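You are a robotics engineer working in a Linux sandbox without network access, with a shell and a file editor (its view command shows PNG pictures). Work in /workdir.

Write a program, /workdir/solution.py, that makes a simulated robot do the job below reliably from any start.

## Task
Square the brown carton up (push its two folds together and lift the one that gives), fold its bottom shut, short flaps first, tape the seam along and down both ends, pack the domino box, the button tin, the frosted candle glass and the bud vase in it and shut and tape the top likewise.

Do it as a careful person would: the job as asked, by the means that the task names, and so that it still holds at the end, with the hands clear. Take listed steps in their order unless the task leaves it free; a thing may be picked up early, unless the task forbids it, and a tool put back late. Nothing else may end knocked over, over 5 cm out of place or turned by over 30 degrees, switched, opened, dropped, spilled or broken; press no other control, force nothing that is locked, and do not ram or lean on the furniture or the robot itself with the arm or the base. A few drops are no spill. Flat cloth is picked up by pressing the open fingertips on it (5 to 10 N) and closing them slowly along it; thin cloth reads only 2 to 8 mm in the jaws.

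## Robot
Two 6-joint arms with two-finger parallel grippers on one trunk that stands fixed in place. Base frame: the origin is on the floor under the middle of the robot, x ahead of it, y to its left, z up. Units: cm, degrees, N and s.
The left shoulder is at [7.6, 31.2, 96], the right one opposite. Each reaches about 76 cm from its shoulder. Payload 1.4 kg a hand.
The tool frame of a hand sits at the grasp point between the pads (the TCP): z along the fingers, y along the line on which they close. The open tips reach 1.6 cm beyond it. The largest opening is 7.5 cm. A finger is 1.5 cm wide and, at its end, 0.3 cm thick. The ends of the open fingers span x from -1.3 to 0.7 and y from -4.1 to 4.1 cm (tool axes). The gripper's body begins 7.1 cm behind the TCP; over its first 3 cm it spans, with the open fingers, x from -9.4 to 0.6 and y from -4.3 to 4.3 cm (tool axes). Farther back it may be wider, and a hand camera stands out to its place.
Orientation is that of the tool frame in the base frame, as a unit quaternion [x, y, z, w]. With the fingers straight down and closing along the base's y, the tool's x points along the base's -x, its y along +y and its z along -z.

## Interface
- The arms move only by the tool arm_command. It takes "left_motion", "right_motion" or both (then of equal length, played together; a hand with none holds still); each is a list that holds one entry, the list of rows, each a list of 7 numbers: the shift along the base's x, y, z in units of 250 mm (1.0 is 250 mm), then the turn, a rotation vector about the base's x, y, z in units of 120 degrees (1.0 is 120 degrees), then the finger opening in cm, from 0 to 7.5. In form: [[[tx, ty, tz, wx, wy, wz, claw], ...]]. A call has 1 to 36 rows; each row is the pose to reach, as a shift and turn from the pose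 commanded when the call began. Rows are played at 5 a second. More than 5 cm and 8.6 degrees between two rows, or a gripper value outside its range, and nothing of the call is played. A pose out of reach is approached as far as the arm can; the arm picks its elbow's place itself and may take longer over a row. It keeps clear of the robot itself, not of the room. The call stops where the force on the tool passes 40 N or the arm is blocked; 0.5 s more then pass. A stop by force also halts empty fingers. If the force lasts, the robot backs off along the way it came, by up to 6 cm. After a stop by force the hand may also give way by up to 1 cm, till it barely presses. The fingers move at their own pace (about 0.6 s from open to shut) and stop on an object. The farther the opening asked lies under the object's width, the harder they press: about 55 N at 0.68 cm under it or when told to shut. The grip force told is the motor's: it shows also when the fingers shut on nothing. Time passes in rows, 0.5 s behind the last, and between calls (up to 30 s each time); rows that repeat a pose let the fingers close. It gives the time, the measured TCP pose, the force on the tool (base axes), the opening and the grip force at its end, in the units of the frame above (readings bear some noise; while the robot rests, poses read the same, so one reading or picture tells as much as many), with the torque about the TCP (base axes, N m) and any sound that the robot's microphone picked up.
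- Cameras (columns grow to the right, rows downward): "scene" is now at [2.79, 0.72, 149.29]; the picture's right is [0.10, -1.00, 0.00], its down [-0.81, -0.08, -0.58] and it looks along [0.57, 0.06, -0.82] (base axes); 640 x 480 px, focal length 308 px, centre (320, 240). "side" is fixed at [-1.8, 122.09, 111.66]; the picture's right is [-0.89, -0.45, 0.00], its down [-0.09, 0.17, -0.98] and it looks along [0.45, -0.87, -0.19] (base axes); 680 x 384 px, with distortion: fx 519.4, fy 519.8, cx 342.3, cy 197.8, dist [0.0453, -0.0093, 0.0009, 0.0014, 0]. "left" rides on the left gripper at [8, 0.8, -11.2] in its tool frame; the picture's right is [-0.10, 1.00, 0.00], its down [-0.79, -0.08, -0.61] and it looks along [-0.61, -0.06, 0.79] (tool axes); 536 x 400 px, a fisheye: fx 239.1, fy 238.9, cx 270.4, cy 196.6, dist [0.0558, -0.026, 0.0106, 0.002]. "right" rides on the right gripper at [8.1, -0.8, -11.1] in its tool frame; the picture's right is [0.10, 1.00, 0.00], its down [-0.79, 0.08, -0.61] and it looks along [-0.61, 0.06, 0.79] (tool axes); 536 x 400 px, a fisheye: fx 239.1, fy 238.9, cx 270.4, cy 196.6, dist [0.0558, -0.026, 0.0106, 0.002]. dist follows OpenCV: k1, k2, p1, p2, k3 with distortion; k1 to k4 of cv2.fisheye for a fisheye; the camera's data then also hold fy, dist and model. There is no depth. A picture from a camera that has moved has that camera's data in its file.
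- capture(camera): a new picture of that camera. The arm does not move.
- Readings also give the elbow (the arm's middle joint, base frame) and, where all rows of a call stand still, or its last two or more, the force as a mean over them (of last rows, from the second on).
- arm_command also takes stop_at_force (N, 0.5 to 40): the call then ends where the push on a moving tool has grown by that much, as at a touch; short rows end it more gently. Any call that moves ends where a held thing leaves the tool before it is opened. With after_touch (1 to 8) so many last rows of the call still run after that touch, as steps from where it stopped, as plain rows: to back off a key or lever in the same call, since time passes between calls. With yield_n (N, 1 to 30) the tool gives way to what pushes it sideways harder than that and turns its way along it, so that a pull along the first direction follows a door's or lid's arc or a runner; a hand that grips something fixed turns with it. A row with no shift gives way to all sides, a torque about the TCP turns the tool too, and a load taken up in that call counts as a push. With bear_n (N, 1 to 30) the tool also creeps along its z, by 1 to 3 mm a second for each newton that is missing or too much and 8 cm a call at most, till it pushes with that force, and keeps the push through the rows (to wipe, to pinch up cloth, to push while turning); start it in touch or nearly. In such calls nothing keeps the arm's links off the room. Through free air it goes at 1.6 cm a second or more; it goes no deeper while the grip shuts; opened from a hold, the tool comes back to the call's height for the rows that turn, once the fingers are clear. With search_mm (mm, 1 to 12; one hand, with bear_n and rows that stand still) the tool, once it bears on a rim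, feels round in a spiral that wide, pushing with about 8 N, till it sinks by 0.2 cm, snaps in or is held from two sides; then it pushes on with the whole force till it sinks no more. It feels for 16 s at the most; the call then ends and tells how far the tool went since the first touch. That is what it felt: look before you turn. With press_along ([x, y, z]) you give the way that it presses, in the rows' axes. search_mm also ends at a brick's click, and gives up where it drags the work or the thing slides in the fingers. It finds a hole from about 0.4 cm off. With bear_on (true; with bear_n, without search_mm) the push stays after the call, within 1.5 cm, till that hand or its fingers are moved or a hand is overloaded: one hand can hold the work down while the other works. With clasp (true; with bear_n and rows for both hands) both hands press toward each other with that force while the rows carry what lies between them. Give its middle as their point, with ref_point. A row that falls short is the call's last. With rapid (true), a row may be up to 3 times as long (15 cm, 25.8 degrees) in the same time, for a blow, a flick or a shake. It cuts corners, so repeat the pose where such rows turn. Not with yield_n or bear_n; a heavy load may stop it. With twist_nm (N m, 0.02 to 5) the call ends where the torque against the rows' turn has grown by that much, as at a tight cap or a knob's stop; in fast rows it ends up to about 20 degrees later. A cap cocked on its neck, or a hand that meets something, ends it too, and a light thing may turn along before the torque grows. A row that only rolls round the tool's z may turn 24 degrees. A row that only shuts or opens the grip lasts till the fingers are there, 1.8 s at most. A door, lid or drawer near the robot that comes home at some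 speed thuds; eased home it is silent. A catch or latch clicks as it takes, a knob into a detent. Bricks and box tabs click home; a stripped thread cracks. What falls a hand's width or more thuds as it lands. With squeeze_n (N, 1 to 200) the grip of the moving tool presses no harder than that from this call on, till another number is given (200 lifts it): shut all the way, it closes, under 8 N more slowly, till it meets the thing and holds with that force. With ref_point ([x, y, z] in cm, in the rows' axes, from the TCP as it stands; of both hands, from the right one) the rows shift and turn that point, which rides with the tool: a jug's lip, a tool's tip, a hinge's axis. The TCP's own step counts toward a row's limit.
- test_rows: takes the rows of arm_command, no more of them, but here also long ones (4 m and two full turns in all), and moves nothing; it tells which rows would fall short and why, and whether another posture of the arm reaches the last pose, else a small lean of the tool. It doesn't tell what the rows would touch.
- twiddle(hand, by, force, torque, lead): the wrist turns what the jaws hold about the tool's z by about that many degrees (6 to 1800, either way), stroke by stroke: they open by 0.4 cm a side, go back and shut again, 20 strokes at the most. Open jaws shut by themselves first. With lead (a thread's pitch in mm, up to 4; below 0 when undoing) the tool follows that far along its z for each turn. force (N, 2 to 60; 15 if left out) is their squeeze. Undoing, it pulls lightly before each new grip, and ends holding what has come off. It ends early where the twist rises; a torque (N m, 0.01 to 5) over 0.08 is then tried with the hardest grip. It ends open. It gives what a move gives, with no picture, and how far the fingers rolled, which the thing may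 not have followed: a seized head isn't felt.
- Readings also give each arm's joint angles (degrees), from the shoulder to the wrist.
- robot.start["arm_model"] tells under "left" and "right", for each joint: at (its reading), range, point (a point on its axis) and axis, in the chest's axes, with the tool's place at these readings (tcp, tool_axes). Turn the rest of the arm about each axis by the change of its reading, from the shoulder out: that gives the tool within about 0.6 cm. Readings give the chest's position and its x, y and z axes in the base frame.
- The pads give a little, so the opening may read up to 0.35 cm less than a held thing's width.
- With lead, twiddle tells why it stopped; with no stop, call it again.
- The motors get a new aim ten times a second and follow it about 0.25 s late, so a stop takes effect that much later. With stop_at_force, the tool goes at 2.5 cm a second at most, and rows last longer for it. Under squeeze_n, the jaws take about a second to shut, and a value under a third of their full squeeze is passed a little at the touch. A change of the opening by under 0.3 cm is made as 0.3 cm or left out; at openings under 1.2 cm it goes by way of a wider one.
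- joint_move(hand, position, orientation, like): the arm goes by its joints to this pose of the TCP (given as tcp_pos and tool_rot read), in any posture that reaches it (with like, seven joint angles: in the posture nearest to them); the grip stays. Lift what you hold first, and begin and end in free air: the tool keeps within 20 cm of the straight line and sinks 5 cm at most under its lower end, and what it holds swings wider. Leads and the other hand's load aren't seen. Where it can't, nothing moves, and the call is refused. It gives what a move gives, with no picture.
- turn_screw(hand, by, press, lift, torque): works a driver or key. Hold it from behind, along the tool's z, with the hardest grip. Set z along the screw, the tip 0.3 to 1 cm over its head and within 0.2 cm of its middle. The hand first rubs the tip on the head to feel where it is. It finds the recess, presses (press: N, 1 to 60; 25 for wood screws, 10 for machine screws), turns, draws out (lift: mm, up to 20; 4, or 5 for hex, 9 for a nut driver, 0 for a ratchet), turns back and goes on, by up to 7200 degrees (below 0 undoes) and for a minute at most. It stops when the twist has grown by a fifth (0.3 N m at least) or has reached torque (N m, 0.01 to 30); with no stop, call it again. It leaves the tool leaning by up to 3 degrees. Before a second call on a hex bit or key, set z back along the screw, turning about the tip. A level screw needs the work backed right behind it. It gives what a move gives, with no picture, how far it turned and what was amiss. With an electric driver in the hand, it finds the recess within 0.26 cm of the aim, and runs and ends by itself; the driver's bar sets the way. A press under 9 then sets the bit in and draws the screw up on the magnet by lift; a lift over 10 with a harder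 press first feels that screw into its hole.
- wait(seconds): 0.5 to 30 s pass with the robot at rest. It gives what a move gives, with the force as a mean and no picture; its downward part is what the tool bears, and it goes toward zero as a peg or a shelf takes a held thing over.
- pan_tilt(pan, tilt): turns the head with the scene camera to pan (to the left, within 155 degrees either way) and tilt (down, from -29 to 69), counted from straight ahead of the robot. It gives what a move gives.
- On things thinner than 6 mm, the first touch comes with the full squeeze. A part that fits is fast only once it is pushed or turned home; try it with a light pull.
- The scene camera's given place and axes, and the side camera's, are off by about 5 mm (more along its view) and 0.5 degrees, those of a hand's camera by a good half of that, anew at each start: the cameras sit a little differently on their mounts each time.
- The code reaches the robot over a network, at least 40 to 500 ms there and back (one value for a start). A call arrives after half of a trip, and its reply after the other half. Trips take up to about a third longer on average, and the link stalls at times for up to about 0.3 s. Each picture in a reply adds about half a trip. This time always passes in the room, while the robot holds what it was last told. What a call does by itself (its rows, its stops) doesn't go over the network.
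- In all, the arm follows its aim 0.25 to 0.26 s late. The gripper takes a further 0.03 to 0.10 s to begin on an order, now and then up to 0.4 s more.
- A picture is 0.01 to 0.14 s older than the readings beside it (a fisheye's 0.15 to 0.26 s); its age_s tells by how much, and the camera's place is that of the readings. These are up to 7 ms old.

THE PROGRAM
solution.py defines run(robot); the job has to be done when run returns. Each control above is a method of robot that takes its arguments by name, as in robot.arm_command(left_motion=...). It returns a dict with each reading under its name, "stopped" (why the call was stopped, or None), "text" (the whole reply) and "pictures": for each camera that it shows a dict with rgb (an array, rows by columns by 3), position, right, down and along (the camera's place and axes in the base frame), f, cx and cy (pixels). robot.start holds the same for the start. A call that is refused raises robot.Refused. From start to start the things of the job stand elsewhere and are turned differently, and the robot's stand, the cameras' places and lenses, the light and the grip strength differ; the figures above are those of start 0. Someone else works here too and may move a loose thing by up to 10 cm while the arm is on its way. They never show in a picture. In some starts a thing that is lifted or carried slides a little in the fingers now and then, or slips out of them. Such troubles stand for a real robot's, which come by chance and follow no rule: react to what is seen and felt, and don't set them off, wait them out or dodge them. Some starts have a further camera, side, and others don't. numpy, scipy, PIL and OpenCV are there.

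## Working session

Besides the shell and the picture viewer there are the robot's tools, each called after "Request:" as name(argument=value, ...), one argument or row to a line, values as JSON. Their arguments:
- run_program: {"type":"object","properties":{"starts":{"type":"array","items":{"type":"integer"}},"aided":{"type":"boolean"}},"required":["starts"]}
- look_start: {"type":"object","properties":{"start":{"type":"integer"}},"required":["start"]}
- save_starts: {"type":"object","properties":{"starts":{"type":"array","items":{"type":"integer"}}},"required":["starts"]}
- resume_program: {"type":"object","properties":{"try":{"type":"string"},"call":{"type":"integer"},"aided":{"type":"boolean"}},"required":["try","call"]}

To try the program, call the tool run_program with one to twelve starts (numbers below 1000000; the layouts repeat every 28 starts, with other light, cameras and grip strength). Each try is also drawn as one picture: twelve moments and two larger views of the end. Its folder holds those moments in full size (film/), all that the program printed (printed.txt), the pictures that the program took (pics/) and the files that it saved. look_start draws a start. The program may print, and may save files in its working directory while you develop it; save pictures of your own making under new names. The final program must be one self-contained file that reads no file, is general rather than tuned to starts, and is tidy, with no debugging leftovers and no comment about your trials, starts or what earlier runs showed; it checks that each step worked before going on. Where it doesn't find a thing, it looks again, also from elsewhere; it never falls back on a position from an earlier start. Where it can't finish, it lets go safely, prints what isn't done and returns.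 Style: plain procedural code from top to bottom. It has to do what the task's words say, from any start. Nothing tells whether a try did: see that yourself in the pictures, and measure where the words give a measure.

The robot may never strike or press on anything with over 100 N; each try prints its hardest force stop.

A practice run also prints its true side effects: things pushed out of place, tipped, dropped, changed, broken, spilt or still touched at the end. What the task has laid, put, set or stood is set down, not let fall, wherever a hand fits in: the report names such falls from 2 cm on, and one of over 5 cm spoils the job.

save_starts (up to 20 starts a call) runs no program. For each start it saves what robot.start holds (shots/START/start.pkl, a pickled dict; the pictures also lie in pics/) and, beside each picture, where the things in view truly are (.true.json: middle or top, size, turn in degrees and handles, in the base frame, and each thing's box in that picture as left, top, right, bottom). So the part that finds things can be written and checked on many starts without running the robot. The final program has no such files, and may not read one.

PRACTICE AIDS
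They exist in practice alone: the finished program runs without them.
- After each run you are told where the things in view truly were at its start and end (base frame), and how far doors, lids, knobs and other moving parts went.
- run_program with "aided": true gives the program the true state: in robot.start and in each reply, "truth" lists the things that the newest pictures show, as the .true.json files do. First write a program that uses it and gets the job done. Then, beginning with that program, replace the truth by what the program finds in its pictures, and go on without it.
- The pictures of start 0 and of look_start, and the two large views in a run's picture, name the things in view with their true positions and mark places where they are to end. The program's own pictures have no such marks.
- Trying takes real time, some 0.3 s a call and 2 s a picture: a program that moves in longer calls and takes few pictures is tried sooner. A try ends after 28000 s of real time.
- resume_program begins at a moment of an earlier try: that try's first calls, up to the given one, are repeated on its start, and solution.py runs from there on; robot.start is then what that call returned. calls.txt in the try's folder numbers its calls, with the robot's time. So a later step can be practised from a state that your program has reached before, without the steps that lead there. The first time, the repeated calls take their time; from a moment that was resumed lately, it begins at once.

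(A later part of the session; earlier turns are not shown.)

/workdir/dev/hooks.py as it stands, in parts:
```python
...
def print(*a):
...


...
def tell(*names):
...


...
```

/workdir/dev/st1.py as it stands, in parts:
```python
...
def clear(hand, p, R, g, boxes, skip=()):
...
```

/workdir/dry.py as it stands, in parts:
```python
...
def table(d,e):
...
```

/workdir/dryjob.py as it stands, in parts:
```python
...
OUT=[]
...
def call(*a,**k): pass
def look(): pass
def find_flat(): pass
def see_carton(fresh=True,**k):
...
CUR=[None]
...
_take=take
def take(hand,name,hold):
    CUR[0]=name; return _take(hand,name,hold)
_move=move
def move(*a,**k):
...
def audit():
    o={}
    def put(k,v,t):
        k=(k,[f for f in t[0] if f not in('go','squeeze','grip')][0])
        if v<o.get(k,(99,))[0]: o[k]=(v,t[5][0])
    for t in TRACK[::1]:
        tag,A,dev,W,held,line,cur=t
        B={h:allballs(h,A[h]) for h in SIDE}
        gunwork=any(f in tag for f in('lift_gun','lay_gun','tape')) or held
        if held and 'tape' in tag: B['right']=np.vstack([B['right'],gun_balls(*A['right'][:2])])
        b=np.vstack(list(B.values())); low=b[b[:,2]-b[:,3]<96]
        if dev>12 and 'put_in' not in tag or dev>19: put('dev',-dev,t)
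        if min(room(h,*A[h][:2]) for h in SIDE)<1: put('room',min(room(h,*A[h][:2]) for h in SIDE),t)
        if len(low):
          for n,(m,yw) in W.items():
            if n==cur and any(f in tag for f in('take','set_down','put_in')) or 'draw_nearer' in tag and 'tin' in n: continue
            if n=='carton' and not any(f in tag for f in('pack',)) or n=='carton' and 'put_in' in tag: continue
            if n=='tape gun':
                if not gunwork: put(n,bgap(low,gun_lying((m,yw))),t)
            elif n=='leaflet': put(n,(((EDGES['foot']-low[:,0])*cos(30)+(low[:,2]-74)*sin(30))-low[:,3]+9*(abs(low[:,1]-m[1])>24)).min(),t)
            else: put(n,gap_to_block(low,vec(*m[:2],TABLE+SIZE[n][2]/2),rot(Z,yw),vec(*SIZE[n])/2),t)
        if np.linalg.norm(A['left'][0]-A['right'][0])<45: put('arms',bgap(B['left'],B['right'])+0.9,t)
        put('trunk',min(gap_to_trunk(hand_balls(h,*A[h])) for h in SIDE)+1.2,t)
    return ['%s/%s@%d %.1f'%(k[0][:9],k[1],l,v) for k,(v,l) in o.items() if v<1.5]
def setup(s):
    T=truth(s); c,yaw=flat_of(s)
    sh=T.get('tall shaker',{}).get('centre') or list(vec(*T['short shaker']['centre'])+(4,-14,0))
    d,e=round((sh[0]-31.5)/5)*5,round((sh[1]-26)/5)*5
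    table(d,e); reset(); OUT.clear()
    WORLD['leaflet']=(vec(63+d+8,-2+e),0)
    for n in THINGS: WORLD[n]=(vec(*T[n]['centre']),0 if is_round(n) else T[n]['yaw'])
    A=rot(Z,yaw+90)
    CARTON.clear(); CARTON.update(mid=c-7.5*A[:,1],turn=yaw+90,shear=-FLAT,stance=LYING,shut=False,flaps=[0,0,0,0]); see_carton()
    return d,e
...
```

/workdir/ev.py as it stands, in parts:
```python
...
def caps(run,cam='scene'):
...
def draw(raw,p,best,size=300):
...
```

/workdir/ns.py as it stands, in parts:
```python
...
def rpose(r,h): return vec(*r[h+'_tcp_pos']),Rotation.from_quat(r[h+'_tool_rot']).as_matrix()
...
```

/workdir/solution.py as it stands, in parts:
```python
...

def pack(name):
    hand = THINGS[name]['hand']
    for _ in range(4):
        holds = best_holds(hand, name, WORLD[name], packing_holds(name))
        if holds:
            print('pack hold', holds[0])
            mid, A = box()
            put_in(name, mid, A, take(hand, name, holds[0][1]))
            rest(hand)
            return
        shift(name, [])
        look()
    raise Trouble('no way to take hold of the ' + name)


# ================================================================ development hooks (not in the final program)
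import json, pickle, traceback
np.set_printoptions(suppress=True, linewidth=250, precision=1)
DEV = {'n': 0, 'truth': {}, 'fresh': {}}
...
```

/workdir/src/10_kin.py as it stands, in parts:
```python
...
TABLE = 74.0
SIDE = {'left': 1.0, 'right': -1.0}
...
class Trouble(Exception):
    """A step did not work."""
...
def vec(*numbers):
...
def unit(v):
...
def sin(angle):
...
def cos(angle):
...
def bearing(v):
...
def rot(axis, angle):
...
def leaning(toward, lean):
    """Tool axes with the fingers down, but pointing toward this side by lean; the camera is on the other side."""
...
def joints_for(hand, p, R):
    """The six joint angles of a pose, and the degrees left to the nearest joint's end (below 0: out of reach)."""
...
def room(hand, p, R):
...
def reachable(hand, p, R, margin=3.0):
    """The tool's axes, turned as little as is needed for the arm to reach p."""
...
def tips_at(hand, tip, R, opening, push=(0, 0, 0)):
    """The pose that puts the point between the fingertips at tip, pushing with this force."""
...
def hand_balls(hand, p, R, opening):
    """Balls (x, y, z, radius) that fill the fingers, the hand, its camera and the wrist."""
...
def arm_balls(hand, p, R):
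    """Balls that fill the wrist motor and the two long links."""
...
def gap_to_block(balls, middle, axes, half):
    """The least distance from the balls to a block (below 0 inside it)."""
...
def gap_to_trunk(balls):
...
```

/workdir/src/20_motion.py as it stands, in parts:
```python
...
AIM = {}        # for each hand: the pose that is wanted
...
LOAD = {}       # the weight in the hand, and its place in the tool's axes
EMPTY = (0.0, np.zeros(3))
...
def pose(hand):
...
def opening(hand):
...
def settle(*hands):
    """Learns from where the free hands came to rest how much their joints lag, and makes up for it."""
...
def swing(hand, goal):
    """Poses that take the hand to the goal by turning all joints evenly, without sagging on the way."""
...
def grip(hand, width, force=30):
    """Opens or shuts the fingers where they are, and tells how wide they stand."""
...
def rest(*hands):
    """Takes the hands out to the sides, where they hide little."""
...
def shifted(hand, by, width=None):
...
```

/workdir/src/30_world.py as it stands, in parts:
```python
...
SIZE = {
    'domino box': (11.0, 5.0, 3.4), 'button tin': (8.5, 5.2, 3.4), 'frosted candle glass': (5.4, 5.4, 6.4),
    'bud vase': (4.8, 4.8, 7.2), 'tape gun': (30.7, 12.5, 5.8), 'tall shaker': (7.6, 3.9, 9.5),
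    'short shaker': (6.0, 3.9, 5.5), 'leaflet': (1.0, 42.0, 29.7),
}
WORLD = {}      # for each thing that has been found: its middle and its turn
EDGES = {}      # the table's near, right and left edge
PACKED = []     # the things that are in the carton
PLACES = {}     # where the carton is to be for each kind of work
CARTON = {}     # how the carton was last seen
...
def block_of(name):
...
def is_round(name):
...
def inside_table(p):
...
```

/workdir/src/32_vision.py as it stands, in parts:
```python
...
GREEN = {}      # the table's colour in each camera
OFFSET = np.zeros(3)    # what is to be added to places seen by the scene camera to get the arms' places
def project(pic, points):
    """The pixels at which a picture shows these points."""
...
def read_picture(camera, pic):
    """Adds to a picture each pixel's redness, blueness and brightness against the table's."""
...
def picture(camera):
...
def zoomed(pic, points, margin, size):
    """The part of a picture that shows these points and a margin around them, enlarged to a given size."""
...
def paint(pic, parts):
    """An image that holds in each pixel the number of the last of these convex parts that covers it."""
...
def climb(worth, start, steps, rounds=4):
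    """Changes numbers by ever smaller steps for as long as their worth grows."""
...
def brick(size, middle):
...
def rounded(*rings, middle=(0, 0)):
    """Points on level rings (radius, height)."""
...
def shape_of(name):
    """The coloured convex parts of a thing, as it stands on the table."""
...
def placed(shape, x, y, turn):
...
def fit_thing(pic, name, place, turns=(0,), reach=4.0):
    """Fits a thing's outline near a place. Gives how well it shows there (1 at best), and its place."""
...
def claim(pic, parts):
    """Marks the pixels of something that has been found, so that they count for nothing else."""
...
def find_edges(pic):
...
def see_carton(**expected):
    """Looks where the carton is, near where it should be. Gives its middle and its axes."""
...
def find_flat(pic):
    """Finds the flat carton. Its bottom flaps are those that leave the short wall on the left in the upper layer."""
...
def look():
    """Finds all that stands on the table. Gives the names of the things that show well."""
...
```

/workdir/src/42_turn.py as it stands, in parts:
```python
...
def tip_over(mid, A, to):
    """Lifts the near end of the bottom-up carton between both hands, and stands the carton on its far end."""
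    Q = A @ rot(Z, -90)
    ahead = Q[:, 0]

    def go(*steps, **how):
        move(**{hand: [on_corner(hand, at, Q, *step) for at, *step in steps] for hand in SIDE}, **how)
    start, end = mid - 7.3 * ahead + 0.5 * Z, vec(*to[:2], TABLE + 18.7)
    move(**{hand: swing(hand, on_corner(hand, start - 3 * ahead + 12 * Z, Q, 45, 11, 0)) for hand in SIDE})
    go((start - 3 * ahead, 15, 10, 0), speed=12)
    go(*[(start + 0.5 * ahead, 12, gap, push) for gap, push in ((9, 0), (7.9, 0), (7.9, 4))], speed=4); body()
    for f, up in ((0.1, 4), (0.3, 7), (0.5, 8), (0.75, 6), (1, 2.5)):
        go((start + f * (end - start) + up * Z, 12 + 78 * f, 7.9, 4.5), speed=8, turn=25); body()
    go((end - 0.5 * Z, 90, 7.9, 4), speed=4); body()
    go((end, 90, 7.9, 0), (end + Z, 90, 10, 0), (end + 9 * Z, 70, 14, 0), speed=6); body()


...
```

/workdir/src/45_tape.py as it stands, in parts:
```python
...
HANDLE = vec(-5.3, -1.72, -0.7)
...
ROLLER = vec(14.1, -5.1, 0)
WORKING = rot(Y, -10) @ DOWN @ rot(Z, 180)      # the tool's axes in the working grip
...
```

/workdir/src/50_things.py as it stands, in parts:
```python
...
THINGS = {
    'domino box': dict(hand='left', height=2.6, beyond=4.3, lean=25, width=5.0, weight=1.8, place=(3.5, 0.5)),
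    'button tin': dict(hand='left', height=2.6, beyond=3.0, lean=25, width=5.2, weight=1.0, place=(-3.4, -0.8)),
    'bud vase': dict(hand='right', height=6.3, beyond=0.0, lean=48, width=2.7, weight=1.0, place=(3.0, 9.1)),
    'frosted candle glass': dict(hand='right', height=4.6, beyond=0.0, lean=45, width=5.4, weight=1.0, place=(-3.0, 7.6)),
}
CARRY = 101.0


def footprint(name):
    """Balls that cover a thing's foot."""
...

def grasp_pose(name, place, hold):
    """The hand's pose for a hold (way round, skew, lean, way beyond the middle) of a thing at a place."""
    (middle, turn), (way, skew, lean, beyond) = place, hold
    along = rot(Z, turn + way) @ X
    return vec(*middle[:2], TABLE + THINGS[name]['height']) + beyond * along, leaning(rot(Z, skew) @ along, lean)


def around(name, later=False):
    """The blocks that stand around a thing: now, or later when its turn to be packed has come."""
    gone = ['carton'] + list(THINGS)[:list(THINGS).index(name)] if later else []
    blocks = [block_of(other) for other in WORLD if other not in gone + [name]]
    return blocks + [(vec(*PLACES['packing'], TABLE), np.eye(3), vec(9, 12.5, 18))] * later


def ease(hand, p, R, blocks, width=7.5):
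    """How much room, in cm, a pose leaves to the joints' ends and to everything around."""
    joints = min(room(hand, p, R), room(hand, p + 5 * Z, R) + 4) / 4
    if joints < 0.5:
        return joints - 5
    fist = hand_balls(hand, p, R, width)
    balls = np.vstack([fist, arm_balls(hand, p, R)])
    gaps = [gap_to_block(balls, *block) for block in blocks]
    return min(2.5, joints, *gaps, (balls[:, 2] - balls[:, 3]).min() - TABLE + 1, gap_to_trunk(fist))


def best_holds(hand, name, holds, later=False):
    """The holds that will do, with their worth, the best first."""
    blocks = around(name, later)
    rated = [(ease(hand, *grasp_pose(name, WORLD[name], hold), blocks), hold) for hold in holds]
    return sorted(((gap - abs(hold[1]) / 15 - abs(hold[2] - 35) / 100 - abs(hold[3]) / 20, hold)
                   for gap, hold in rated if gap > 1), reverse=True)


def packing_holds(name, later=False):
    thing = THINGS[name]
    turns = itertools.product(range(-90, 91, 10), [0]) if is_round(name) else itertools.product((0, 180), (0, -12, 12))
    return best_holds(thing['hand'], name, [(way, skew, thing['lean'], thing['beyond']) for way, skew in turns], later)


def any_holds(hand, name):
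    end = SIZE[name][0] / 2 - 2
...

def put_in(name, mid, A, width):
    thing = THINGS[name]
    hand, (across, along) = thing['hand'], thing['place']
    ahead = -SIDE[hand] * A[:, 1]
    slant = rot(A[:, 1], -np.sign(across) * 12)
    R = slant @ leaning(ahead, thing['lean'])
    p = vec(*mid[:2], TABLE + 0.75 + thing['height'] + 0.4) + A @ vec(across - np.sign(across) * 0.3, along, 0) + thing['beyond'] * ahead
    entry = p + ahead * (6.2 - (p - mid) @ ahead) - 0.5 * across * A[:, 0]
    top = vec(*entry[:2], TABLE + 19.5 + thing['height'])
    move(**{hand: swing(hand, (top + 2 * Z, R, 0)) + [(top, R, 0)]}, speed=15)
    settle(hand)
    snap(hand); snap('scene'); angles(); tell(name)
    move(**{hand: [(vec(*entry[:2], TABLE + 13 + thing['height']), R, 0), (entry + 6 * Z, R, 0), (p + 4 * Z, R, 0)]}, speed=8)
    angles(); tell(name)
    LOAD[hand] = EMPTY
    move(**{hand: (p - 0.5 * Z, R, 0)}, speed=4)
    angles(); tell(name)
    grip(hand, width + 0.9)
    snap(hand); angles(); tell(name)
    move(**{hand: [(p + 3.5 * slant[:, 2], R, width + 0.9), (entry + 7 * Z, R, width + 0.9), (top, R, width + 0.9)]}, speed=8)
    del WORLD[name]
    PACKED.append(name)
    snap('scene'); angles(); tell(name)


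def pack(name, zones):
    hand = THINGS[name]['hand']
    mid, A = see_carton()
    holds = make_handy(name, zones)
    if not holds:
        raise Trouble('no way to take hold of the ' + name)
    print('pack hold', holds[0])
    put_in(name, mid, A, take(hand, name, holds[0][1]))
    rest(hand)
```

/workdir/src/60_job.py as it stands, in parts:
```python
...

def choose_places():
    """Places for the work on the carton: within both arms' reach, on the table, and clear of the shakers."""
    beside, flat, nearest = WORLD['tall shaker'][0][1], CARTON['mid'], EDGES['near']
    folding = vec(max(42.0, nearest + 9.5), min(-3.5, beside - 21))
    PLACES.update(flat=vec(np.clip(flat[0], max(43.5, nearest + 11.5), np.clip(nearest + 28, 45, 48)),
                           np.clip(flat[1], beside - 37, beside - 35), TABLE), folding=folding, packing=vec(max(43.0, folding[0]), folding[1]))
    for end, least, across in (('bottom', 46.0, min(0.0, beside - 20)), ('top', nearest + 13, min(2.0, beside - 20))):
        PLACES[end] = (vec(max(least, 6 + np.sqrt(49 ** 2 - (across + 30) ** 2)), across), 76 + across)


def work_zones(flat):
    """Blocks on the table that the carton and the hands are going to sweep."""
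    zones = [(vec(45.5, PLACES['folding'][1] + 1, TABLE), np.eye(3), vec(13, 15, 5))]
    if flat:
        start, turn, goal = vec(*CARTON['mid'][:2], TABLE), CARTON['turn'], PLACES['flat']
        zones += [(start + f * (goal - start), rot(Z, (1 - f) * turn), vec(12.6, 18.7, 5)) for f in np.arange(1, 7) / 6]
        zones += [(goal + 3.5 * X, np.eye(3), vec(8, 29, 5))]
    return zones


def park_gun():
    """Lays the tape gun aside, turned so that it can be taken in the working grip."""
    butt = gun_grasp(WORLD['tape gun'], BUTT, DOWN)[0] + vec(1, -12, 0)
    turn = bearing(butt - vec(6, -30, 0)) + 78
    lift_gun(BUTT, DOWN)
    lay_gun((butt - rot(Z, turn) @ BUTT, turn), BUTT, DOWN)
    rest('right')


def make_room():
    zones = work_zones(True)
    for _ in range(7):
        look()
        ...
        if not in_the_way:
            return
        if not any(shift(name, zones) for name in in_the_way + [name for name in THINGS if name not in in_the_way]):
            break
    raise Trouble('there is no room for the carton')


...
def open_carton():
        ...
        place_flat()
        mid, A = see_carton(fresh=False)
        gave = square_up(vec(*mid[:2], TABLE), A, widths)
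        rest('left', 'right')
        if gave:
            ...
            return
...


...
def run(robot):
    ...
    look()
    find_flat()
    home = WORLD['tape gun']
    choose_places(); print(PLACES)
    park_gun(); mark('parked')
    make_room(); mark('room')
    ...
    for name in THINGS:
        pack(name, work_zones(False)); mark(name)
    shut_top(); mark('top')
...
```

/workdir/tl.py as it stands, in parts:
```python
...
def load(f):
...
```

View /workdir/v/a.png

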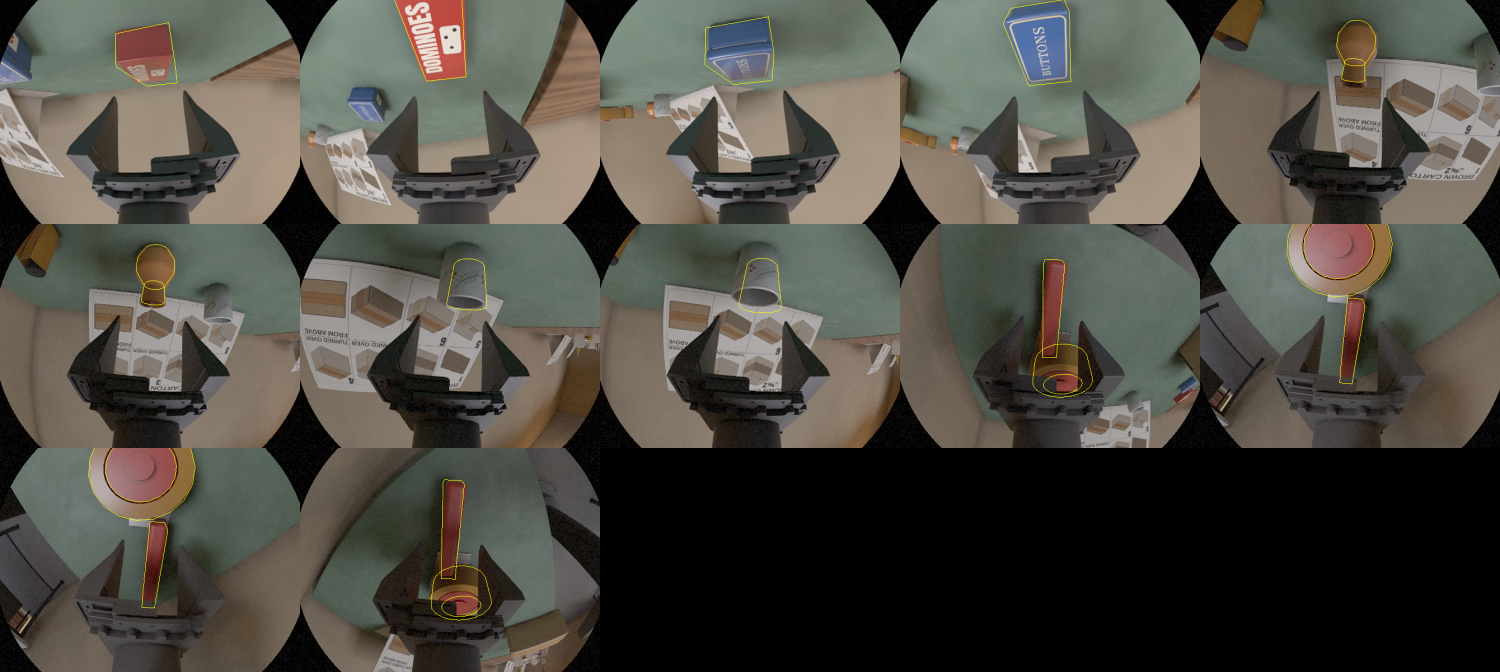

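```bash
cd /workdir
cat > /tmp/v7.py <<'E'
from ns import *
L=pickle.load(open('/workdir/leaf.pkl','rb'))
for s in (0,13,15,17,18,19,21,23,26):
    GREEN.clear(); p=read_picture('scene',load(f'/workdir/shots/{s}/pics/000_scene.png')); find_edges(p)
    t=p['tints']; t[(t[...,1]>0.145)|(t[...,0]<0.2)&(t[...,2]>0.4),3]=0
    x0=EDGES['near']+48
    r=[fit_thing(p,'leaflet',(vec(x0+dx,y),0),reach=10) for dx in(-3,4) for y in(-12,-4,4,12)]
    L[s]=max([k for k in r if abs(k[1][1])<16],key=lambda k:k[0])[1]; print(s,L[s][0],L[s][1],end='; ')
pickle.dump(L,open('/workdir/leaf.pkl','wb'))
E
./py /tmp/v7.py
python - <<'E'
def sub(f,a,b,n=1):
    s=open(f).read(); assert a in s,(f,a); open(f,'w').write(s.replace(a,b) if n==0 else s.replace(a,b,n))
f='/workdir/src/50_things.py'
s=open(f).read()
i=s.index('def grasp_pose(')
s=s[:i]+'''def grasp_pose(name, place, hold):
    """The hand's pose for a hold (way round, lean, way beyond the middle, skew, slant) of a thing at a place."""
    (middle, turn), (way, lean, beyond, skew, slant) = place, hold
    along = rot(Z, turn + way) @ X
    p = vec(*middle[:2], TABLE + THINGS[name]['height'] + abs(slant) / 35) + beyond * along
    return p, rot(along, slant) @ leaning(rot(Z, skew) @ along, lean)


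def around(name, later=False):
    """The blocks that stand around a thing: now, or later when its turn to be packed has come."""
    gone = ['carton'] + list(THINGS)[:list(THINGS).index(name)] if later else []
    blocks = [block_of(other) for other in WORLD if other not in gone + [name]]
    return blocks + [(vec(*PLACES['packing'], TABLE), np.eye(3), vec(9, 12.5, 18))] * later


def ease(hand, p, R, blocks, width=7.5):
    """How much room, in cm, a pose leaves to the joints' ends and to everything around."""
    joints = min(room(hand, p, R), room(hand, p + 5 * Z, R) + 4) / 4
    if joints < 0.5:
        return joints - 5
    fist = hand_balls(hand, p, R, width)
    balls = np.vstack([fist, arm_balls(hand, p, R)])
    gaps = [gap_to_block(balls, *block) for block in blocks]
    return min(2.5, joints, *gaps, (balls[:, 2] - balls[:, 3]).min() - TABLE + 1, gap_to_trunk(fist))


def best_holds(hand, name, place, holds, blocks):
    """The holds that will do, with their worth, the best first."""
    rated = [(ease(hand, *grasp_pose(name, place, hold), blocks), hold) for hold in holds]
    return sorted(((gap - abs(hold[1] - 35) / 100 - abs(hold[2]) / 20 - abs(hold[3]) / 15 - abs(hold[4]) / 8, hold)
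                   for gap, hold in rated if gap > 1), reverse=True)


def packing_holds(name, later=False):
    thing = THINGS[name]
    turns = itertools.product(range(-90, 91, 10), [0]) if is_round(name) else itertools.product((0, 180), (0, -12, 12))
    holds = [(way, thing['lean'], thing['beyond'], skew, 0) for way, skew in turns]
    return best_holds(thing['hand'], name, WORLD[name], holds, around(name, later))


def any_holds(hand, name, place, blocks):
    end = SIZE[name][0] / 2 - 2
    if is_round(name):
        holds = itertools.product(range(-90, 91, 15), (20, 35, 45, 52, 60), [0], [0], [0])
    else:
        holds = itertools.product((0, 180), (0, 15, 30, 42, 52), (0, -end, end), (0, -12, 12, -22, 22), (0, -14, 14))
    return best_holds(hand, name, place, holds, blocks)


def free_spots(name, zones):
    """Spots on the table that are clear of the zones and of all else, with their distance from the nearest."""
    blocks = zones + around(name)
    spots = []
    for x, y in itertools.product(np.arange(28, 70, 3.0), np.arange(-56, 57, 3.0)):
        ball = vec(x, y, TABLE + 0.5, SIZE[name][0] / 2)[None]
        gap = min(*(gap_to_block(ball, *block) for block in blocks), inside_table(ball[0]) - ball[0, 3] - 2)
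        if gap > 2 and min(np.hypot(x - 6, y - 30), np.hypot(x - 6, y + 30)) < 63:
            spots.append((min(gap, 6), vec(x, y)))
    return spots


def plan_shift(name, zones):
    """A hand, a hold and a new place for a thing; if may be, one where it can be taken for packing."""
    thing, plans = THINGS[name], []
    spots, now, later = free_spots(name, zones), around(name), around(name, True)
    for hand in SIDE:
        holds = any_holds(hand, name, WORLD[name], now)
        for (worth, hold), (gap, spot) in itertools.product(holds[:1] + holds[1:9:3], spots):
            outward = bearing(spot - vec(6, 30 * SIDE[thing['hand']]))
            for swivel in (0, -25, 25):
                place = (spot, outward + swivel - hold[0])
                there = ease(hand, *grasp_pose(name, place, (*hold[:3], 0, 0)), now)
                if there > 1.2:
                    handy = ease(thing['hand'], *grasp_pose(name, place, (hold[0], thing['lean'], thing['beyond'], 0, 0)), later)
                    far = np.linalg.norm(spot - WORLD[name][0][:2])
                    worth_all = worth + there + np.clip(handy, -8, 2) + 3 * (handy > 1.5) + gap / 3 - far / 40 - abs(swivel) / 100
                    plans.append((worth_all, hand, hold, place))
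    return max(plans, key=lambda plan: plan[0])[1:] if plans else None


def hover(hand, p, R, width):
    """A pose at carrying height over p, drawn in toward the shoulder as far as the arm's reach asks."""
    p = vec(*p[:2], CARRY)
    inward = unit(vec(6, 30 * SIDE[hand], CARRY) - p)
    for _ in range(20):
        if joints_for(hand, p, R)[0][2] > 40:
            break
        p = p + inward
    return p, reachable(hand, p, R), width


def rise(hand, width):
    """Lifts the hand straight up, and on to carrying height."""
    p, R, _ = AIM[hand]
    move(**{hand: (p + 3 * Z, R, width)}, speed=8)
    move(**{hand: [(p + 9 * Z, reachable(hand, p + 9 * Z, R), width), hover(hand, p, R, width)]}, speed=15)


def seen_aside(hand, name):
    """How far the hand's camera sees a thing to the side of its place; None if it is not there."""
    pic = picture(hand)
    claim(pic, placed(shape_of('leaflet'), *WORLD['leaflet'][0], WORLD['leaflet'][1]))
    shows, (middle, turn) = fit_thing(pic, name, WORLD[name], reach=5)
    across = unit(pose(hand)[1][:2, 1])
    off = middle - WORLD[name][0][:2]
    print('hand sees', name, shows * 10, off, turn - WORLD[name][1])
    if shows > 0.25 and abs(off @ across) < 2 and np.linalg.norm(off) < 3.5 and abs(turn - WORLD[name][1]) < 15:
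        return vec(*across, 0) * (off @ across)
    return None


def take(hand, name, hold, sure):
    """Takes hold of a thing and lifts it. Gives its width in the fingers, or None where it was not to be had."""
    thing = THINGS[name]
    p, R = grasp_pose(name, WORLD[name], hold)
    over = SIZE[name][2] - thing['height'] + 3
    move(**{hand: swing(hand, hover(hand, p, R, 7.5)) + [(p + (over + 2) * Z, R, 7.5), (p + over * Z, R, 7.5)]})
    settle(hand)
    aside = seen_aside(hand, name)
    if aside is not None or sure:
        p = p if aside is None else p + 0.6 * aside
        move(**{hand: [(p + (over - 1) * Z, R, 7.5), (p, R, 7.5)]}, speed=6)
        width = grip(hand, 0, 30)
        print('width', width); tell(name)
        if abs(width + 0.15 - thing['width']) < 0.7:
            LOAD[hand] = (thing['weight'], R.T @ (vec(*WORLD[name][0][:2], p[2]) - p))
            rise(hand, 0)
            return width
        grip(hand, 7.5)
    rise(hand, 7.5)
    rest(hand)
    return None


def set_down(hand, name, place, hold):
    p, R = grasp_pose(name, place, (*hold[:3], 0, 0))
    move(**{hand: swing(hand, hover(hand, p, R, 0)) + [(p + 9 * Z, reachable(hand, p + 9 * Z, R), 0), (p + 3 * Z, R, 0)]}, speed=15)
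    LOAD[hand] = EMPTY
    move(**{hand: (p - 0.2 * Z, R, 0)}, speed=4)
    grip(hand, 7.5)
    rise(hand, 7.5)
    WORLD[name] = (place[0], 0 if is_round(name) else place[1])


def shift(name, zones):
    """Puts a thing where it is out of the zones and handy. Tells whether there was a way to take hold of it."""
    plan = plan_shift(name, zones)
    print('plan', name, plan)
    if plan:
        hand, hold, place = plan
        if take(hand, name, hold, is_still(name)):
            set_down(hand, name, place, hold)
            rest(hand)
    return bool(plan)


def is_still(name):
    """Tells whether a thing lies where it lay when a hand last went for it."""
    before, TRIED[name] = TRIED.get(name), WORLD[name][0][:2]
    return before is not None and np.linalg.norm(before - TRIED[name]) < 1


def clear_around(name, zones):
    """Moves off a neighbour that keeps the hands from a thing."""
    middle = WORLD[name][0][:2]
    others = [other for other in THINGS if other in WORLD and other != name and np.linalg.norm(WORLD[other][0][:2] - middle) < 15]
    near = [(vec(*middle, TABLE) - 3 * X, np.eye(3), vec(12, 12, 5))]
    return any(shift(other, zones + near) for other in sorted(others, key=lambda other: np.linalg.norm(WORLD[other][0][:2] - middle)))


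def plan_draw(name):
    """A hand, its axes and a way along which a flat thing can be drawn to where it can be gripped."""
    (middle, turn), blocks, plans = WORLD[name], around(name), []
    top = vec(*middle[:2], TABLE + SIZE[name][2])
    for heading in range(75, 286, 15):
        for far in range(2, 25, 2):
            way = far * rot(Z, heading) @ X
            if min(gap_to_block(footprint(name) + vec(*way, 0), *block) for block in blocks) < 0.9:
                break
            holds = [any_holds(hand, name, (top + way, turn), blocks)[:1] for hand in SIDE] if far % 4 == 0 else []
            plans += [(worth - far / 8, way) for found in holds for worth, _ in found]
    for _, way in sorted(plans, key=lambda plan: -plan[0]):
        poses = []
        for hand, lean, roll in itertools.product(SIDE, (35, 45, 55), (-90, 0, 90)):
            R = leaning(unit(top - vec(6, 30 * SIDE[hand], top[2])), lean) @ rot(Z, roll)
            poses.append((min(ease(hand, top + f * way - 1.5 * R[:, 2], R, blocks, 0) for f in (0, 0.5, 1)) - lean / 200, hand, R))
        gap, hand, R = max(poses, key=lambda one: one[0])
        if gap > 1:
            return hand, R, way
    return None


def draw_nearer(name):
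    """Presses on a flat thing that cannot be gripped where it lies, and slides it over the table."""
    plan = None if is_round(name) else plan_draw(name)
    print('draw', name, plan)
    if plan:
        hand, R, way = plan
        top = vec(*WORLD[name][0][:2], TABLE + SIZE[name][2])

        def on(f, up, down=0.0):
            return tips_at(hand, top + f * way + up * Z, R, 0, down * (0.4 * unit(way) * (f > 0) - Z))
        move(**{hand: swing(hand, hover(hand, *on(0, 0))) + [on(0, 7), on(0, 2)]})
        move(**{hand: on(0, 0, 4)}, speed=3)
        move(**{hand: [on(0.1, 0, 4), on(1, 0, 4)]}, speed=5)
        move(**{hand: on(1, 1)}, speed=8)
        rise(hand, 0)
        rest(hand)
        WORLD[name] = (top + way, WORLD[name][1])
    return bool(plan)


def make_handy(name, zones, later=False):
    """Moves a thing till it can be taken for packing, and gives the holds for that."""
    for _ in range(6):
        look_for(name)
        holds = packing_holds(name, later)
        if holds or not (shift(name, zones) or clear_around(name, zones) or draw_nearer(name)):
            return holds
    return []


'''+s[s.index('def put_in('):s.index('def pack(')]+'''def pack(name, zones):
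    hand = THINGS[name]['hand']
    for _ in range(4):
        mid, A = see_carton()
        holds = make_handy(name, zones)
        if not holds:
            break
        print('pack hold', holds[0])
        width = take(hand, name, holds[0][1], is_still(name))
        if width:
            put_in(name, mid, A, width)
            rest(hand)
            return
    raise Trouble('no way to take hold of the ' + name)
'''
s=s.replace("CARRY = 101.0\n","CARRY = 101.0\nTRIED = {}      # where each thing lay when a hand last went for it\n")
open(f,'w').write(s)
open('/workdir/src/32_vision.py','a').write('''

def look_for(*names):
    """Looks till these things show well, also with the head turned and the hands drawn farther back."""
    for pan, out in ((0, 0), (15, 10), (-15, 10)):
        if out:
            move(**{hand: (vec(30 - out, (42 + out) * SIDE[hand], 108), leaning(X, 10), AIM[hand][2]) for hand in SIDE})
            call('pan_tilt', pan=pan, tilt=55)
        missing = set(names) - set(look())
        if out:
            call('pan_tilt', pan=0, tilt=55)
        if not missing:
            return
    raise Trouble('not found: ' + ', '.join(missing))


def calibrate():
    """Shows the scene camera both hands' fingertips, to learn how far off it sees things."""
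    middle = vec(*PLACES['folding'], TABLE + 13)
    ways = {hand: tips_at(hand, middle + 8 * SIDE[hand] * Y, leaning(-SIDE[hand] * Y, 42), 5) for hand in SIDE}
    move(**{hand: swing(hand, (ways[hand][0] + 9 * Z, *ways[hand][1:])) + [ways[hand]] for hand in SIDE})
    pic, found = picture('scene'), []
    for hand in SIDE:
        p, R = pose(hand)
        edge = ((0.6, 1.6, 0.3), (-0.8, 1.6, 0.3), (-2.3, 0, 0.75), (-7.0, -4.8, 2.0), (0.6, -4.8, 2.0))
        fingers = [p + np.array([(x, side * (opening(hand) / 2 + y), z) for x, z, thick in edge for y in (0, thick)]) @ R.T
                   for side in (1, -1)]
        view = zoomed(pic, p + brick((5, 5, 3), (-1, 0, 0.5)) @ R.T, 2, 200)
        redness, blueness, light, _ = np.moveaxis(view['tints'], -1, 0)
        dark = np.clip((blueness - 0.06) * 15, -1, 1) * (light < 0.5)
        off, value = climb(lambda off: dark[paint(view, [finger + vec(*off, 0) for finger in fingers]) > 0].sum(), (0, 0), vec(1, 1), 5)
        print('calibrate', hand, off, value / max((dark > 0).sum(), 1) * 10)
        found.append(off)
    if np.linalg.norm(found[0] - found[1]) < 1.5:
        OFFSET[:2] -= np.mean(found, axis=0)
    move(**{hand: shifted(hand, 9 * Z) for hand in SIDE})
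    rest('left', 'right')
''')
sub('/workdir/src/42_turn.py',"go((start - 3 * ahead, 15, 10, 0), speed=12)\n    go(*[(start + 0.5 * ahead, 12, gap, push)","go((start - 3 * ahead + 3 * Z, 27, 10, 0), speed=12)\n    go((start - 2.5 * ahead + 0.5 * Z, 23, 10, 0), speed=6)\n    go(*[(start + 0.5 * ahead, 22, gap, push)")
sub('/workdir/src/42_turn.py',"12 + 78 * f, 7.9","22 + 68 * f, 7.9")
sub('/workdir/src/60_job.py',"    look()\n    find_flat()\n","    look_for('carton', 'tape gun', 'tall shaker')\n")
sub('/workdir/src/60_job.py',"    park_gun(); mark","    calibrate()\n    look_for('carton', 'tape gun', *THINGS)\n    home = WORLD['tape gun']\n    park_gun(); mark")
sub('/workdir/src/60_job.py',"    home = WORLD['tape gun']\n    choose_places()","    choose_places()")
sub('/workdir/src/60_job.py',"see_carton(fresh=False)","CARTON['mid'], rot(Z, CARTON['turn'])")
sub('/workdir/src/60_job.py',"""        if not any(shift(name, zones) for name in in_the_way + [name for name in THINGS if name not in in_the_way]):
""","""        if not any(way(name, zones) for way in (shift, clear_around) for name in in_the_way) and not draw_nearer(in_the_way[0]):
""")
f='/workdir/dryjob.py'
sub(f,"def find_flat(): pass","def look_for(*a): pass\ndef calibrate(): pass\ndef seen_aside(*a): return 0*Z\ndef grip(hand,w,f=30):\n    AIM[hand]=(*AIM[hand][:2],w); return THINGS[CUR[0]]['width'] if CUR[0] and not w else w\nimport pickle; LEAF=pickle.load(open('/workdir/leaf.pkl','rb'))")
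sub(f,"def take(hand,name,hold):\n    CUR[0]=name; return _take(hand,name,hold)","def take(hand,name,hold,sure):\n    CUR[0]=name; OUT.append('~'*(hold[4]!=0)); return _take(hand,name,hold,sure)")
sub(f,"    WORLD['leaflet']=(vec(63+d+8,-2+e),0)","    WORLD['leaflet']=LEAF[s]; PACKED.clear()")
sub(f,"            elif n=='leaflet': put(n,(((EDGES['foot']-low[:,0])*cos(30)+(low[:,2]-74)*sin(30))-low[:,3]+9*(abs(low[:,1]-m[1])>24)).min(),t)","            elif n=='leaflet': put(n,gap_to_block(low,*block_of(n)),t)")
sub(f,"'draw_nearer' in tag and 'tin' in n","'draw_nearer' in tag and n in('button tin','domino box')")
sub(f,"if dev>12 and 'put_in' not in tag or dev>19:","if dev>17 and 'put_in' not in tag or dev>20:")
sub(f,"for h in SIDE)+1.2,t)","for h in SIDE)+1.9,t)")
sub(f,"B['right'])+0.9,t)","B['right'])+1.2,t)")
sub(f,"not in('go','squeeze','grip')","not in('go','squeeze','grip','rise')")
E
(./py dryjob.py $(seq 0 13) > /tmp/o1 2>&1 &  ./py dryjob.py $(seq 14 27) > /tmp/o2 2>&1; wait); echo; cat /tmp/o1 /tmp/o2 | tr -s ' ' | cut -c1-260
```

```text
0 [74.8 -9.8] 0.0; 13 [ 79.2 -10.3] -10.5; 15 [68.9 -1.8] 0.0; 17 [63.9 -0.2] 0.0; 18 [76.1 -1.3] 0.0; 19 [ 80.1 -13.6] 0.0; 21 [69.8  1.2] -3.0; 23 [67.5  9.4] -8.25; 26 [78.2  6.4] -9.0; 
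0 (15, -5) ok 3s se:bud se:fros drag se:butt | 
1 (0, 0) ok 4s se:domi se:bud se:fros drag | tall shak/tip_over@886 -0.8
2 (15, 0) ok 3s drag se:domi se:butt se:fros | 
3 (0, 0) ok 4s se:domi se:bud se:fros drag | tall shak/tip_over@886 -0.8
4 (0, 0) ok 6s se:butt se:bud se:fros drag se:domi | tall shak/tip_over@886 -0.8
5 (10, 0) ok 3s se:domi se:bud drag | carton/take@1173 0.8
6 (15, 0) ok 3s drag se:domi se:butt se:fros | tape gun/square_up@731 0.6
7 (15, -10) ok 10s se:fros drag dr:butt ~ se:butt se:bud | 
8 (15, -5) ok 12s se:fros drag se:bud dr:butt se:butt | 
9 (10, 0) ok 4s se:bud drag se:domi se:butt | 
10 (15, -5) no way to take hold of the button tin 20s se:fros drag se:domi se:bud dr:butt se:bud dr:butt se:bud se:butt se:butt se:butt se:butt se:butt se:butt se:butt | carton/take@1173 0.9
11 (10, 0) ok 4s se:bud drag se:domi ~ se:butt | 
12 (15, -5) ok 3s se:butt drag se:domi | 
13 (15, -5) ok 3s drag se:domi se:butt se:fros | 
14 (10, 0) ok 3s se:butt se:bud se:fros drag drag drag | 
15 (5, 0) ok 4s se:butt se:bud se:fros drag | 
16 (5, 0) ok 4s se:butt se:bud se:fros drag | 
17 (0, 0) ok 3s se:bud se:fros drag | tall shak/tip_over@886 -0.8
18 (10, 0) ok 4s se:bud se:fros drag ~ se:domi | 
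19 (15, -10) ok 2s drag se:butt | 
20 (15, -10) ok 3s drag ~ se:butt se:fros | tall shak/take@1178 1.3, tape gun/square_up@731 1.4
21 (0, 0) ok 6s se:domi se:butt se:bud se:fros drag | tall shak/take@1178 1.4, tall shak/tip_over@886 -0.8
22 (0, 0) ok 4s se:butt se:bud se:fros drag | tall shak/tip_over@886 -0.8
23 (0, 0) ok 3s se:butt se:bud drag | tall shak/tip_over@886 -0.8
24 (0, 0) ok 4s se:fros drag se:domi | tall shak/tip_over@886 -0.8
25 (15, -5) ok 3s se:bud se:fros drag se:domi | 
26 (10, 0) ok 4s se:fros drag se:domi se:butt | 
27 (10, 0) ok 4s se:bud drag se:domi se:butt se:fros | 
```

```bash
cd /workdir && python - <<'E'
def sub(f,a,b,n=1):
    s=open(f).read(); assert a in s,(f,a); open(f,'w').write(s.replace(a,b) if n==0 else s.replace(a,b,n))
f='/workdir/src/42_turn.py'
sub(f,"+ 3 * Z, 27, 10, 0)","+ 3 * Z, 22, 10, 0)"); sub(f,"+ 0.5 * Z, 23, 10, 0)","+ 0.5 * Z, 16, 9.7, 0)"); sub(f,"0.5 * ahead, 22, gap","0.5 * ahead, 14, gap"); sub(f,"22 + 68 * f","14 + 76 * f")
f='/workdir/src/60_job.py'
sub(f,"    beside, flat, nearest = WORLD['tall shaker'][0][1], CARTON['mid'], EDGES['near']","    (ahead, beside), flat, nearest = WORLD['tall shaker'][0][:2], CARTON['mid'], EDGES['near']")
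sub(f,"('bottom', 46.0, min(0.0, beside - 20))","('bottom', 46.0, min(0.0, beside - np.interp(ahead, (33, 39), (30.5, 20))))")
sub(f,"pack(name, work_zones(False))","pack(name)")
sub(f,"""def work_zones(flat):
    \"\"\"Blocks on the table that the carton and the hands are going to sweep.\"\"\"
    zones = [(vec(45.5, PLACES['folding'][1] + 1, TABLE), np.eye(3), vec(13, 15, 5))]
    if flat:
        start, turn, goal = vec(*CARTON['mid'][:2], TABLE), CARTON['turn'], PLACES['flat']
        zones += [(start + f * (goal - start), rot(Z, (1 - f) * turn), vec(12.6, 18.7, 5)) for f in np.arange(1, 7) / 6]
        zones += [(goal + 3.5 * X, np.eye(3), vec(8, 29, 5))]
    return zones
""","""def work_zones():
    \"\"\"Blocks on the table that the carton and the hands are going to sweep.\"\"\"
    start, turn, goal = vec(*CARTON['mid'][:2], TABLE), CARTON['turn'], PLACES['flat']
    zones = [(start + f * (goal - start), rot(Z, (1 - f) * turn), vec(12.6, 18.7, 5)) for f in np.arange(1, 7) / 6]
    return zones + [(goal + 3.5 * X, np.eye(3), vec(8, 29, 5)), (vec(45.5, PLACES['folding'][1] + 1, TABLE), np.eye(3), vec(13, 15, 5))]
""")
sub(f,"work_zones(True)","work_zones()",0)
sub(f,"""        if not any(way(name, zones) for way in (shift, clear_around) for name in in_the_way) and not draw_nearer(in_the_way[0]):
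""","""        if not any(shift(name, zones) for name in in_the_way) and not free_up(in_the_way[0], zones):
""")
sub(f,"        make_handy(name, work_zones(), later=True)\n","        prepare(name, work_zones())\n")
sub(f,"vec(1, -12, 0)","vec(1, -13, 0)")
f='/workdir/src/50_things.py'
sub(f,"""                    far = np.linalg.norm(spot - WORLD[name][0][:2])
                    worth_all = worth + there + np.clip(handy, -8, 2) + 3 * (handy > 1.5) + gap / 3 - far / 40 - abs(swivel) / 100
                    plans.append((worth_all, hand, hold, place))
""","""                    far = np.linalg.norm(spot - WORLD[name][0][:2])
                    use = min(handy, 2) if handy > 1.5 else -np.linalg.norm(spot - vec(6, 30 * SIDE[thing['hand']])) / 3
                    if handy > 1.5 or not handy_only:
                        plans.append((worth + there + use + gap / 3 - far / 40 - abs(swivel) / 100, hand, hold, place))
""")
sub(f,"def plan_shift(name, zones):","def plan_shift(name, zones, handy_only):")
sub(f,"def shift(name, zones):","def shift(name, zones, handy_only=False):")
sub(f,"plan = plan_shift(name, zones)","plan = plan_shift(name, zones, handy_only)")
s=open(f).read()
i=s.index('def clear_around('); j=s.index('def plan_draw(')
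s=s[:i]+s[j:]
i=s.index('def make_handy('); j=s.index('def put_in(')
s=s[:i]+'''def free_up(name, zones):
    """For a thing that no hand can grip: moves off its nearest neighbour, or else slides it to a better place."""
    middle = WORLD[name][0][:2]
    if any(any_holds(hand, name, WORLD[name], around(name)) for hand in SIDE):
        return False
    near = (vec(*middle, TABLE) - 3 * X, np.eye(3), vec(14, 14, 5))
    apart = sorted((np.linalg.norm(WORLD[other][0][:2] - middle), other) for other in THINGS if other in WORLD and other != name)
    return any(shift(other, zones + [near]) for far, other in apart if far < 13) or draw_nearer(name)


def prepare(name, zones):
    """While the carton is still flat: puts a thing where it can be taken for packing, as far as that can be done."""
    for _ in range(4):
        if packing_holds(name, later=True) or not (shift(name, zones, handy_only=True) or free_up(name, zones)):
            return
        look_for(name)


'''+s[j:s.index('def pack(')]+'''def pack(name):
    hand = THINGS[name]['hand']
    for _ in range(7):
        mid, A = see_carton()
        look_for(name)
        holds = packing_holds(name)
        print('pack hold', holds[:1])
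        if not holds:
            if not (shift(name, []) or free_up(name, [])):
                break
            continue
        width = take(hand, name, holds[0][1], is_still(name))
        if width:
            put_in(name, mid, A, width)
            rest(hand)
            return
    raise Trouble('no way to take hold of the ' + name)
'''
open(f,'w').write(s)
E
(./py dryjob.py 0 1 5 6 7 8 10 > /tmp/o1 2>&1 &  ./py dryjob.py 11 15 16 18 19 20 23 > /tmp/o2 2>&1; wait); echo; cat /tmp/o1 /tmp/o2 | tr -s ' ' | cut -c1-260
```

```text
0 (15, -5) ok 3s se:bud se:fros drag se:butt | 
1 (0, 0) ok 5s se:domi se:bud se:fros drag | tall shak/tip_over@886 1.1
5 (10, 0) ok 3s se:domi se:bud drag | carton/take@1174 0.8
6 (15, 0) ok 4s drag se:domi se:butt se:fros | tape gun/square_up@731 1.3
7 (15, -10) ok 13s se:fros drag dr:butt ~ se:butt se:bud | dev/tape@987 -18.0
8 (15, -5) ok 14s se:fros drag se:bud dr:butt se:butt | 
10 (15, -5) ok 11s se:fros drag se:domi se:bud dr:butt se:butt se:butt ~ se:butt | carton/take@1174 0.5
11 (10, 0) ok 4s se:bud drag se:domi ~ se:butt | 
15 (5, 0) ok 5s se:butt se:bud se:fros drag | 
16 (5, 0) ok 4s se:butt se:bud se:fros drag | 
18 (10, 0) ok 4s se:bud se:fros drag ~ se:domi | 
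19 (15, -10) ok 2s drag se:butt | dev/tape@987 -18.0
20 (15, -10) ok 3s drag ~ se:butt se:fros | tall shak/take@1179 1.3, dev/tape@987 -18.0
23 (0, 0) ok 4s se:butt se:bud drag | tall shak/tip_over@886 1.1
```

```bash
cd /workdir
grep -h "gun {" runs/09[26]*/log.txt | cut -c1-330 | sed "s/.*'tilt'/tilt/"; cat > /tmp/v8.py <<'E'
from ev import *
ims=[]
for run,ns_ in (('092',(118,)),('096',(425,))):
  for cam in ('scene','left'):
    n,f,e=min(caps(run,cam),key=lambda c:abs(c[0]-ns_[0])); raw=load(f); OFFSET[:2]=(-1.35,0.7); p=read_picture(cam,raw)
    P,R=rpose(e['r'],'right'); B=R@WORKING.T; ro=P+B@(ROLLER-HANDLE)
    v=zoomed(p,np.array([ro+3*X,ro-5*Z,P+3*Z]),4,380); k=v['f']/p['f']
    a=cv2.warpAffine(gam(bgr(raw['rgb']),0.6),np.array([[k,0,v['cx']-k*p['cx']],[0,k,v['cy']-k*p['cy']]]),(380,380),flags=cv2.INTER_CUBIC)
    for c,q in shape_of('tape gun')+[(0,rounded((1.25,.5),(1.25,5.3),middle=ROLLER[:2]))]:
        q=P+(q-(0,0,2.6)-HANDLE)@B.T; cv2.polylines(a,[cv2.convexHull((project(v,q)*16).astype(np.int32))],True,(0,255,255),1,shift=4)
    ims.append(a)
cv2.imwrite('v/a.png',np.hstack(ims))
E
./py /tmp/v8.py
```

```text
tilt: 90, 'foot_top_z': [93.1, 125.5], 'handles': [[51.2, -0.3, 118.2]]} centre off -0.3 box off -0.1 read w [-1.0, 0.001, -0.011]
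tilt: 90, 'foot_top_z': [86.1, 118.7], 'handles': [[53.4, -0.1, 111.3]]} centre off -0.2 box off -0.0 read w [-1.0, -0.007, -0.015]
```

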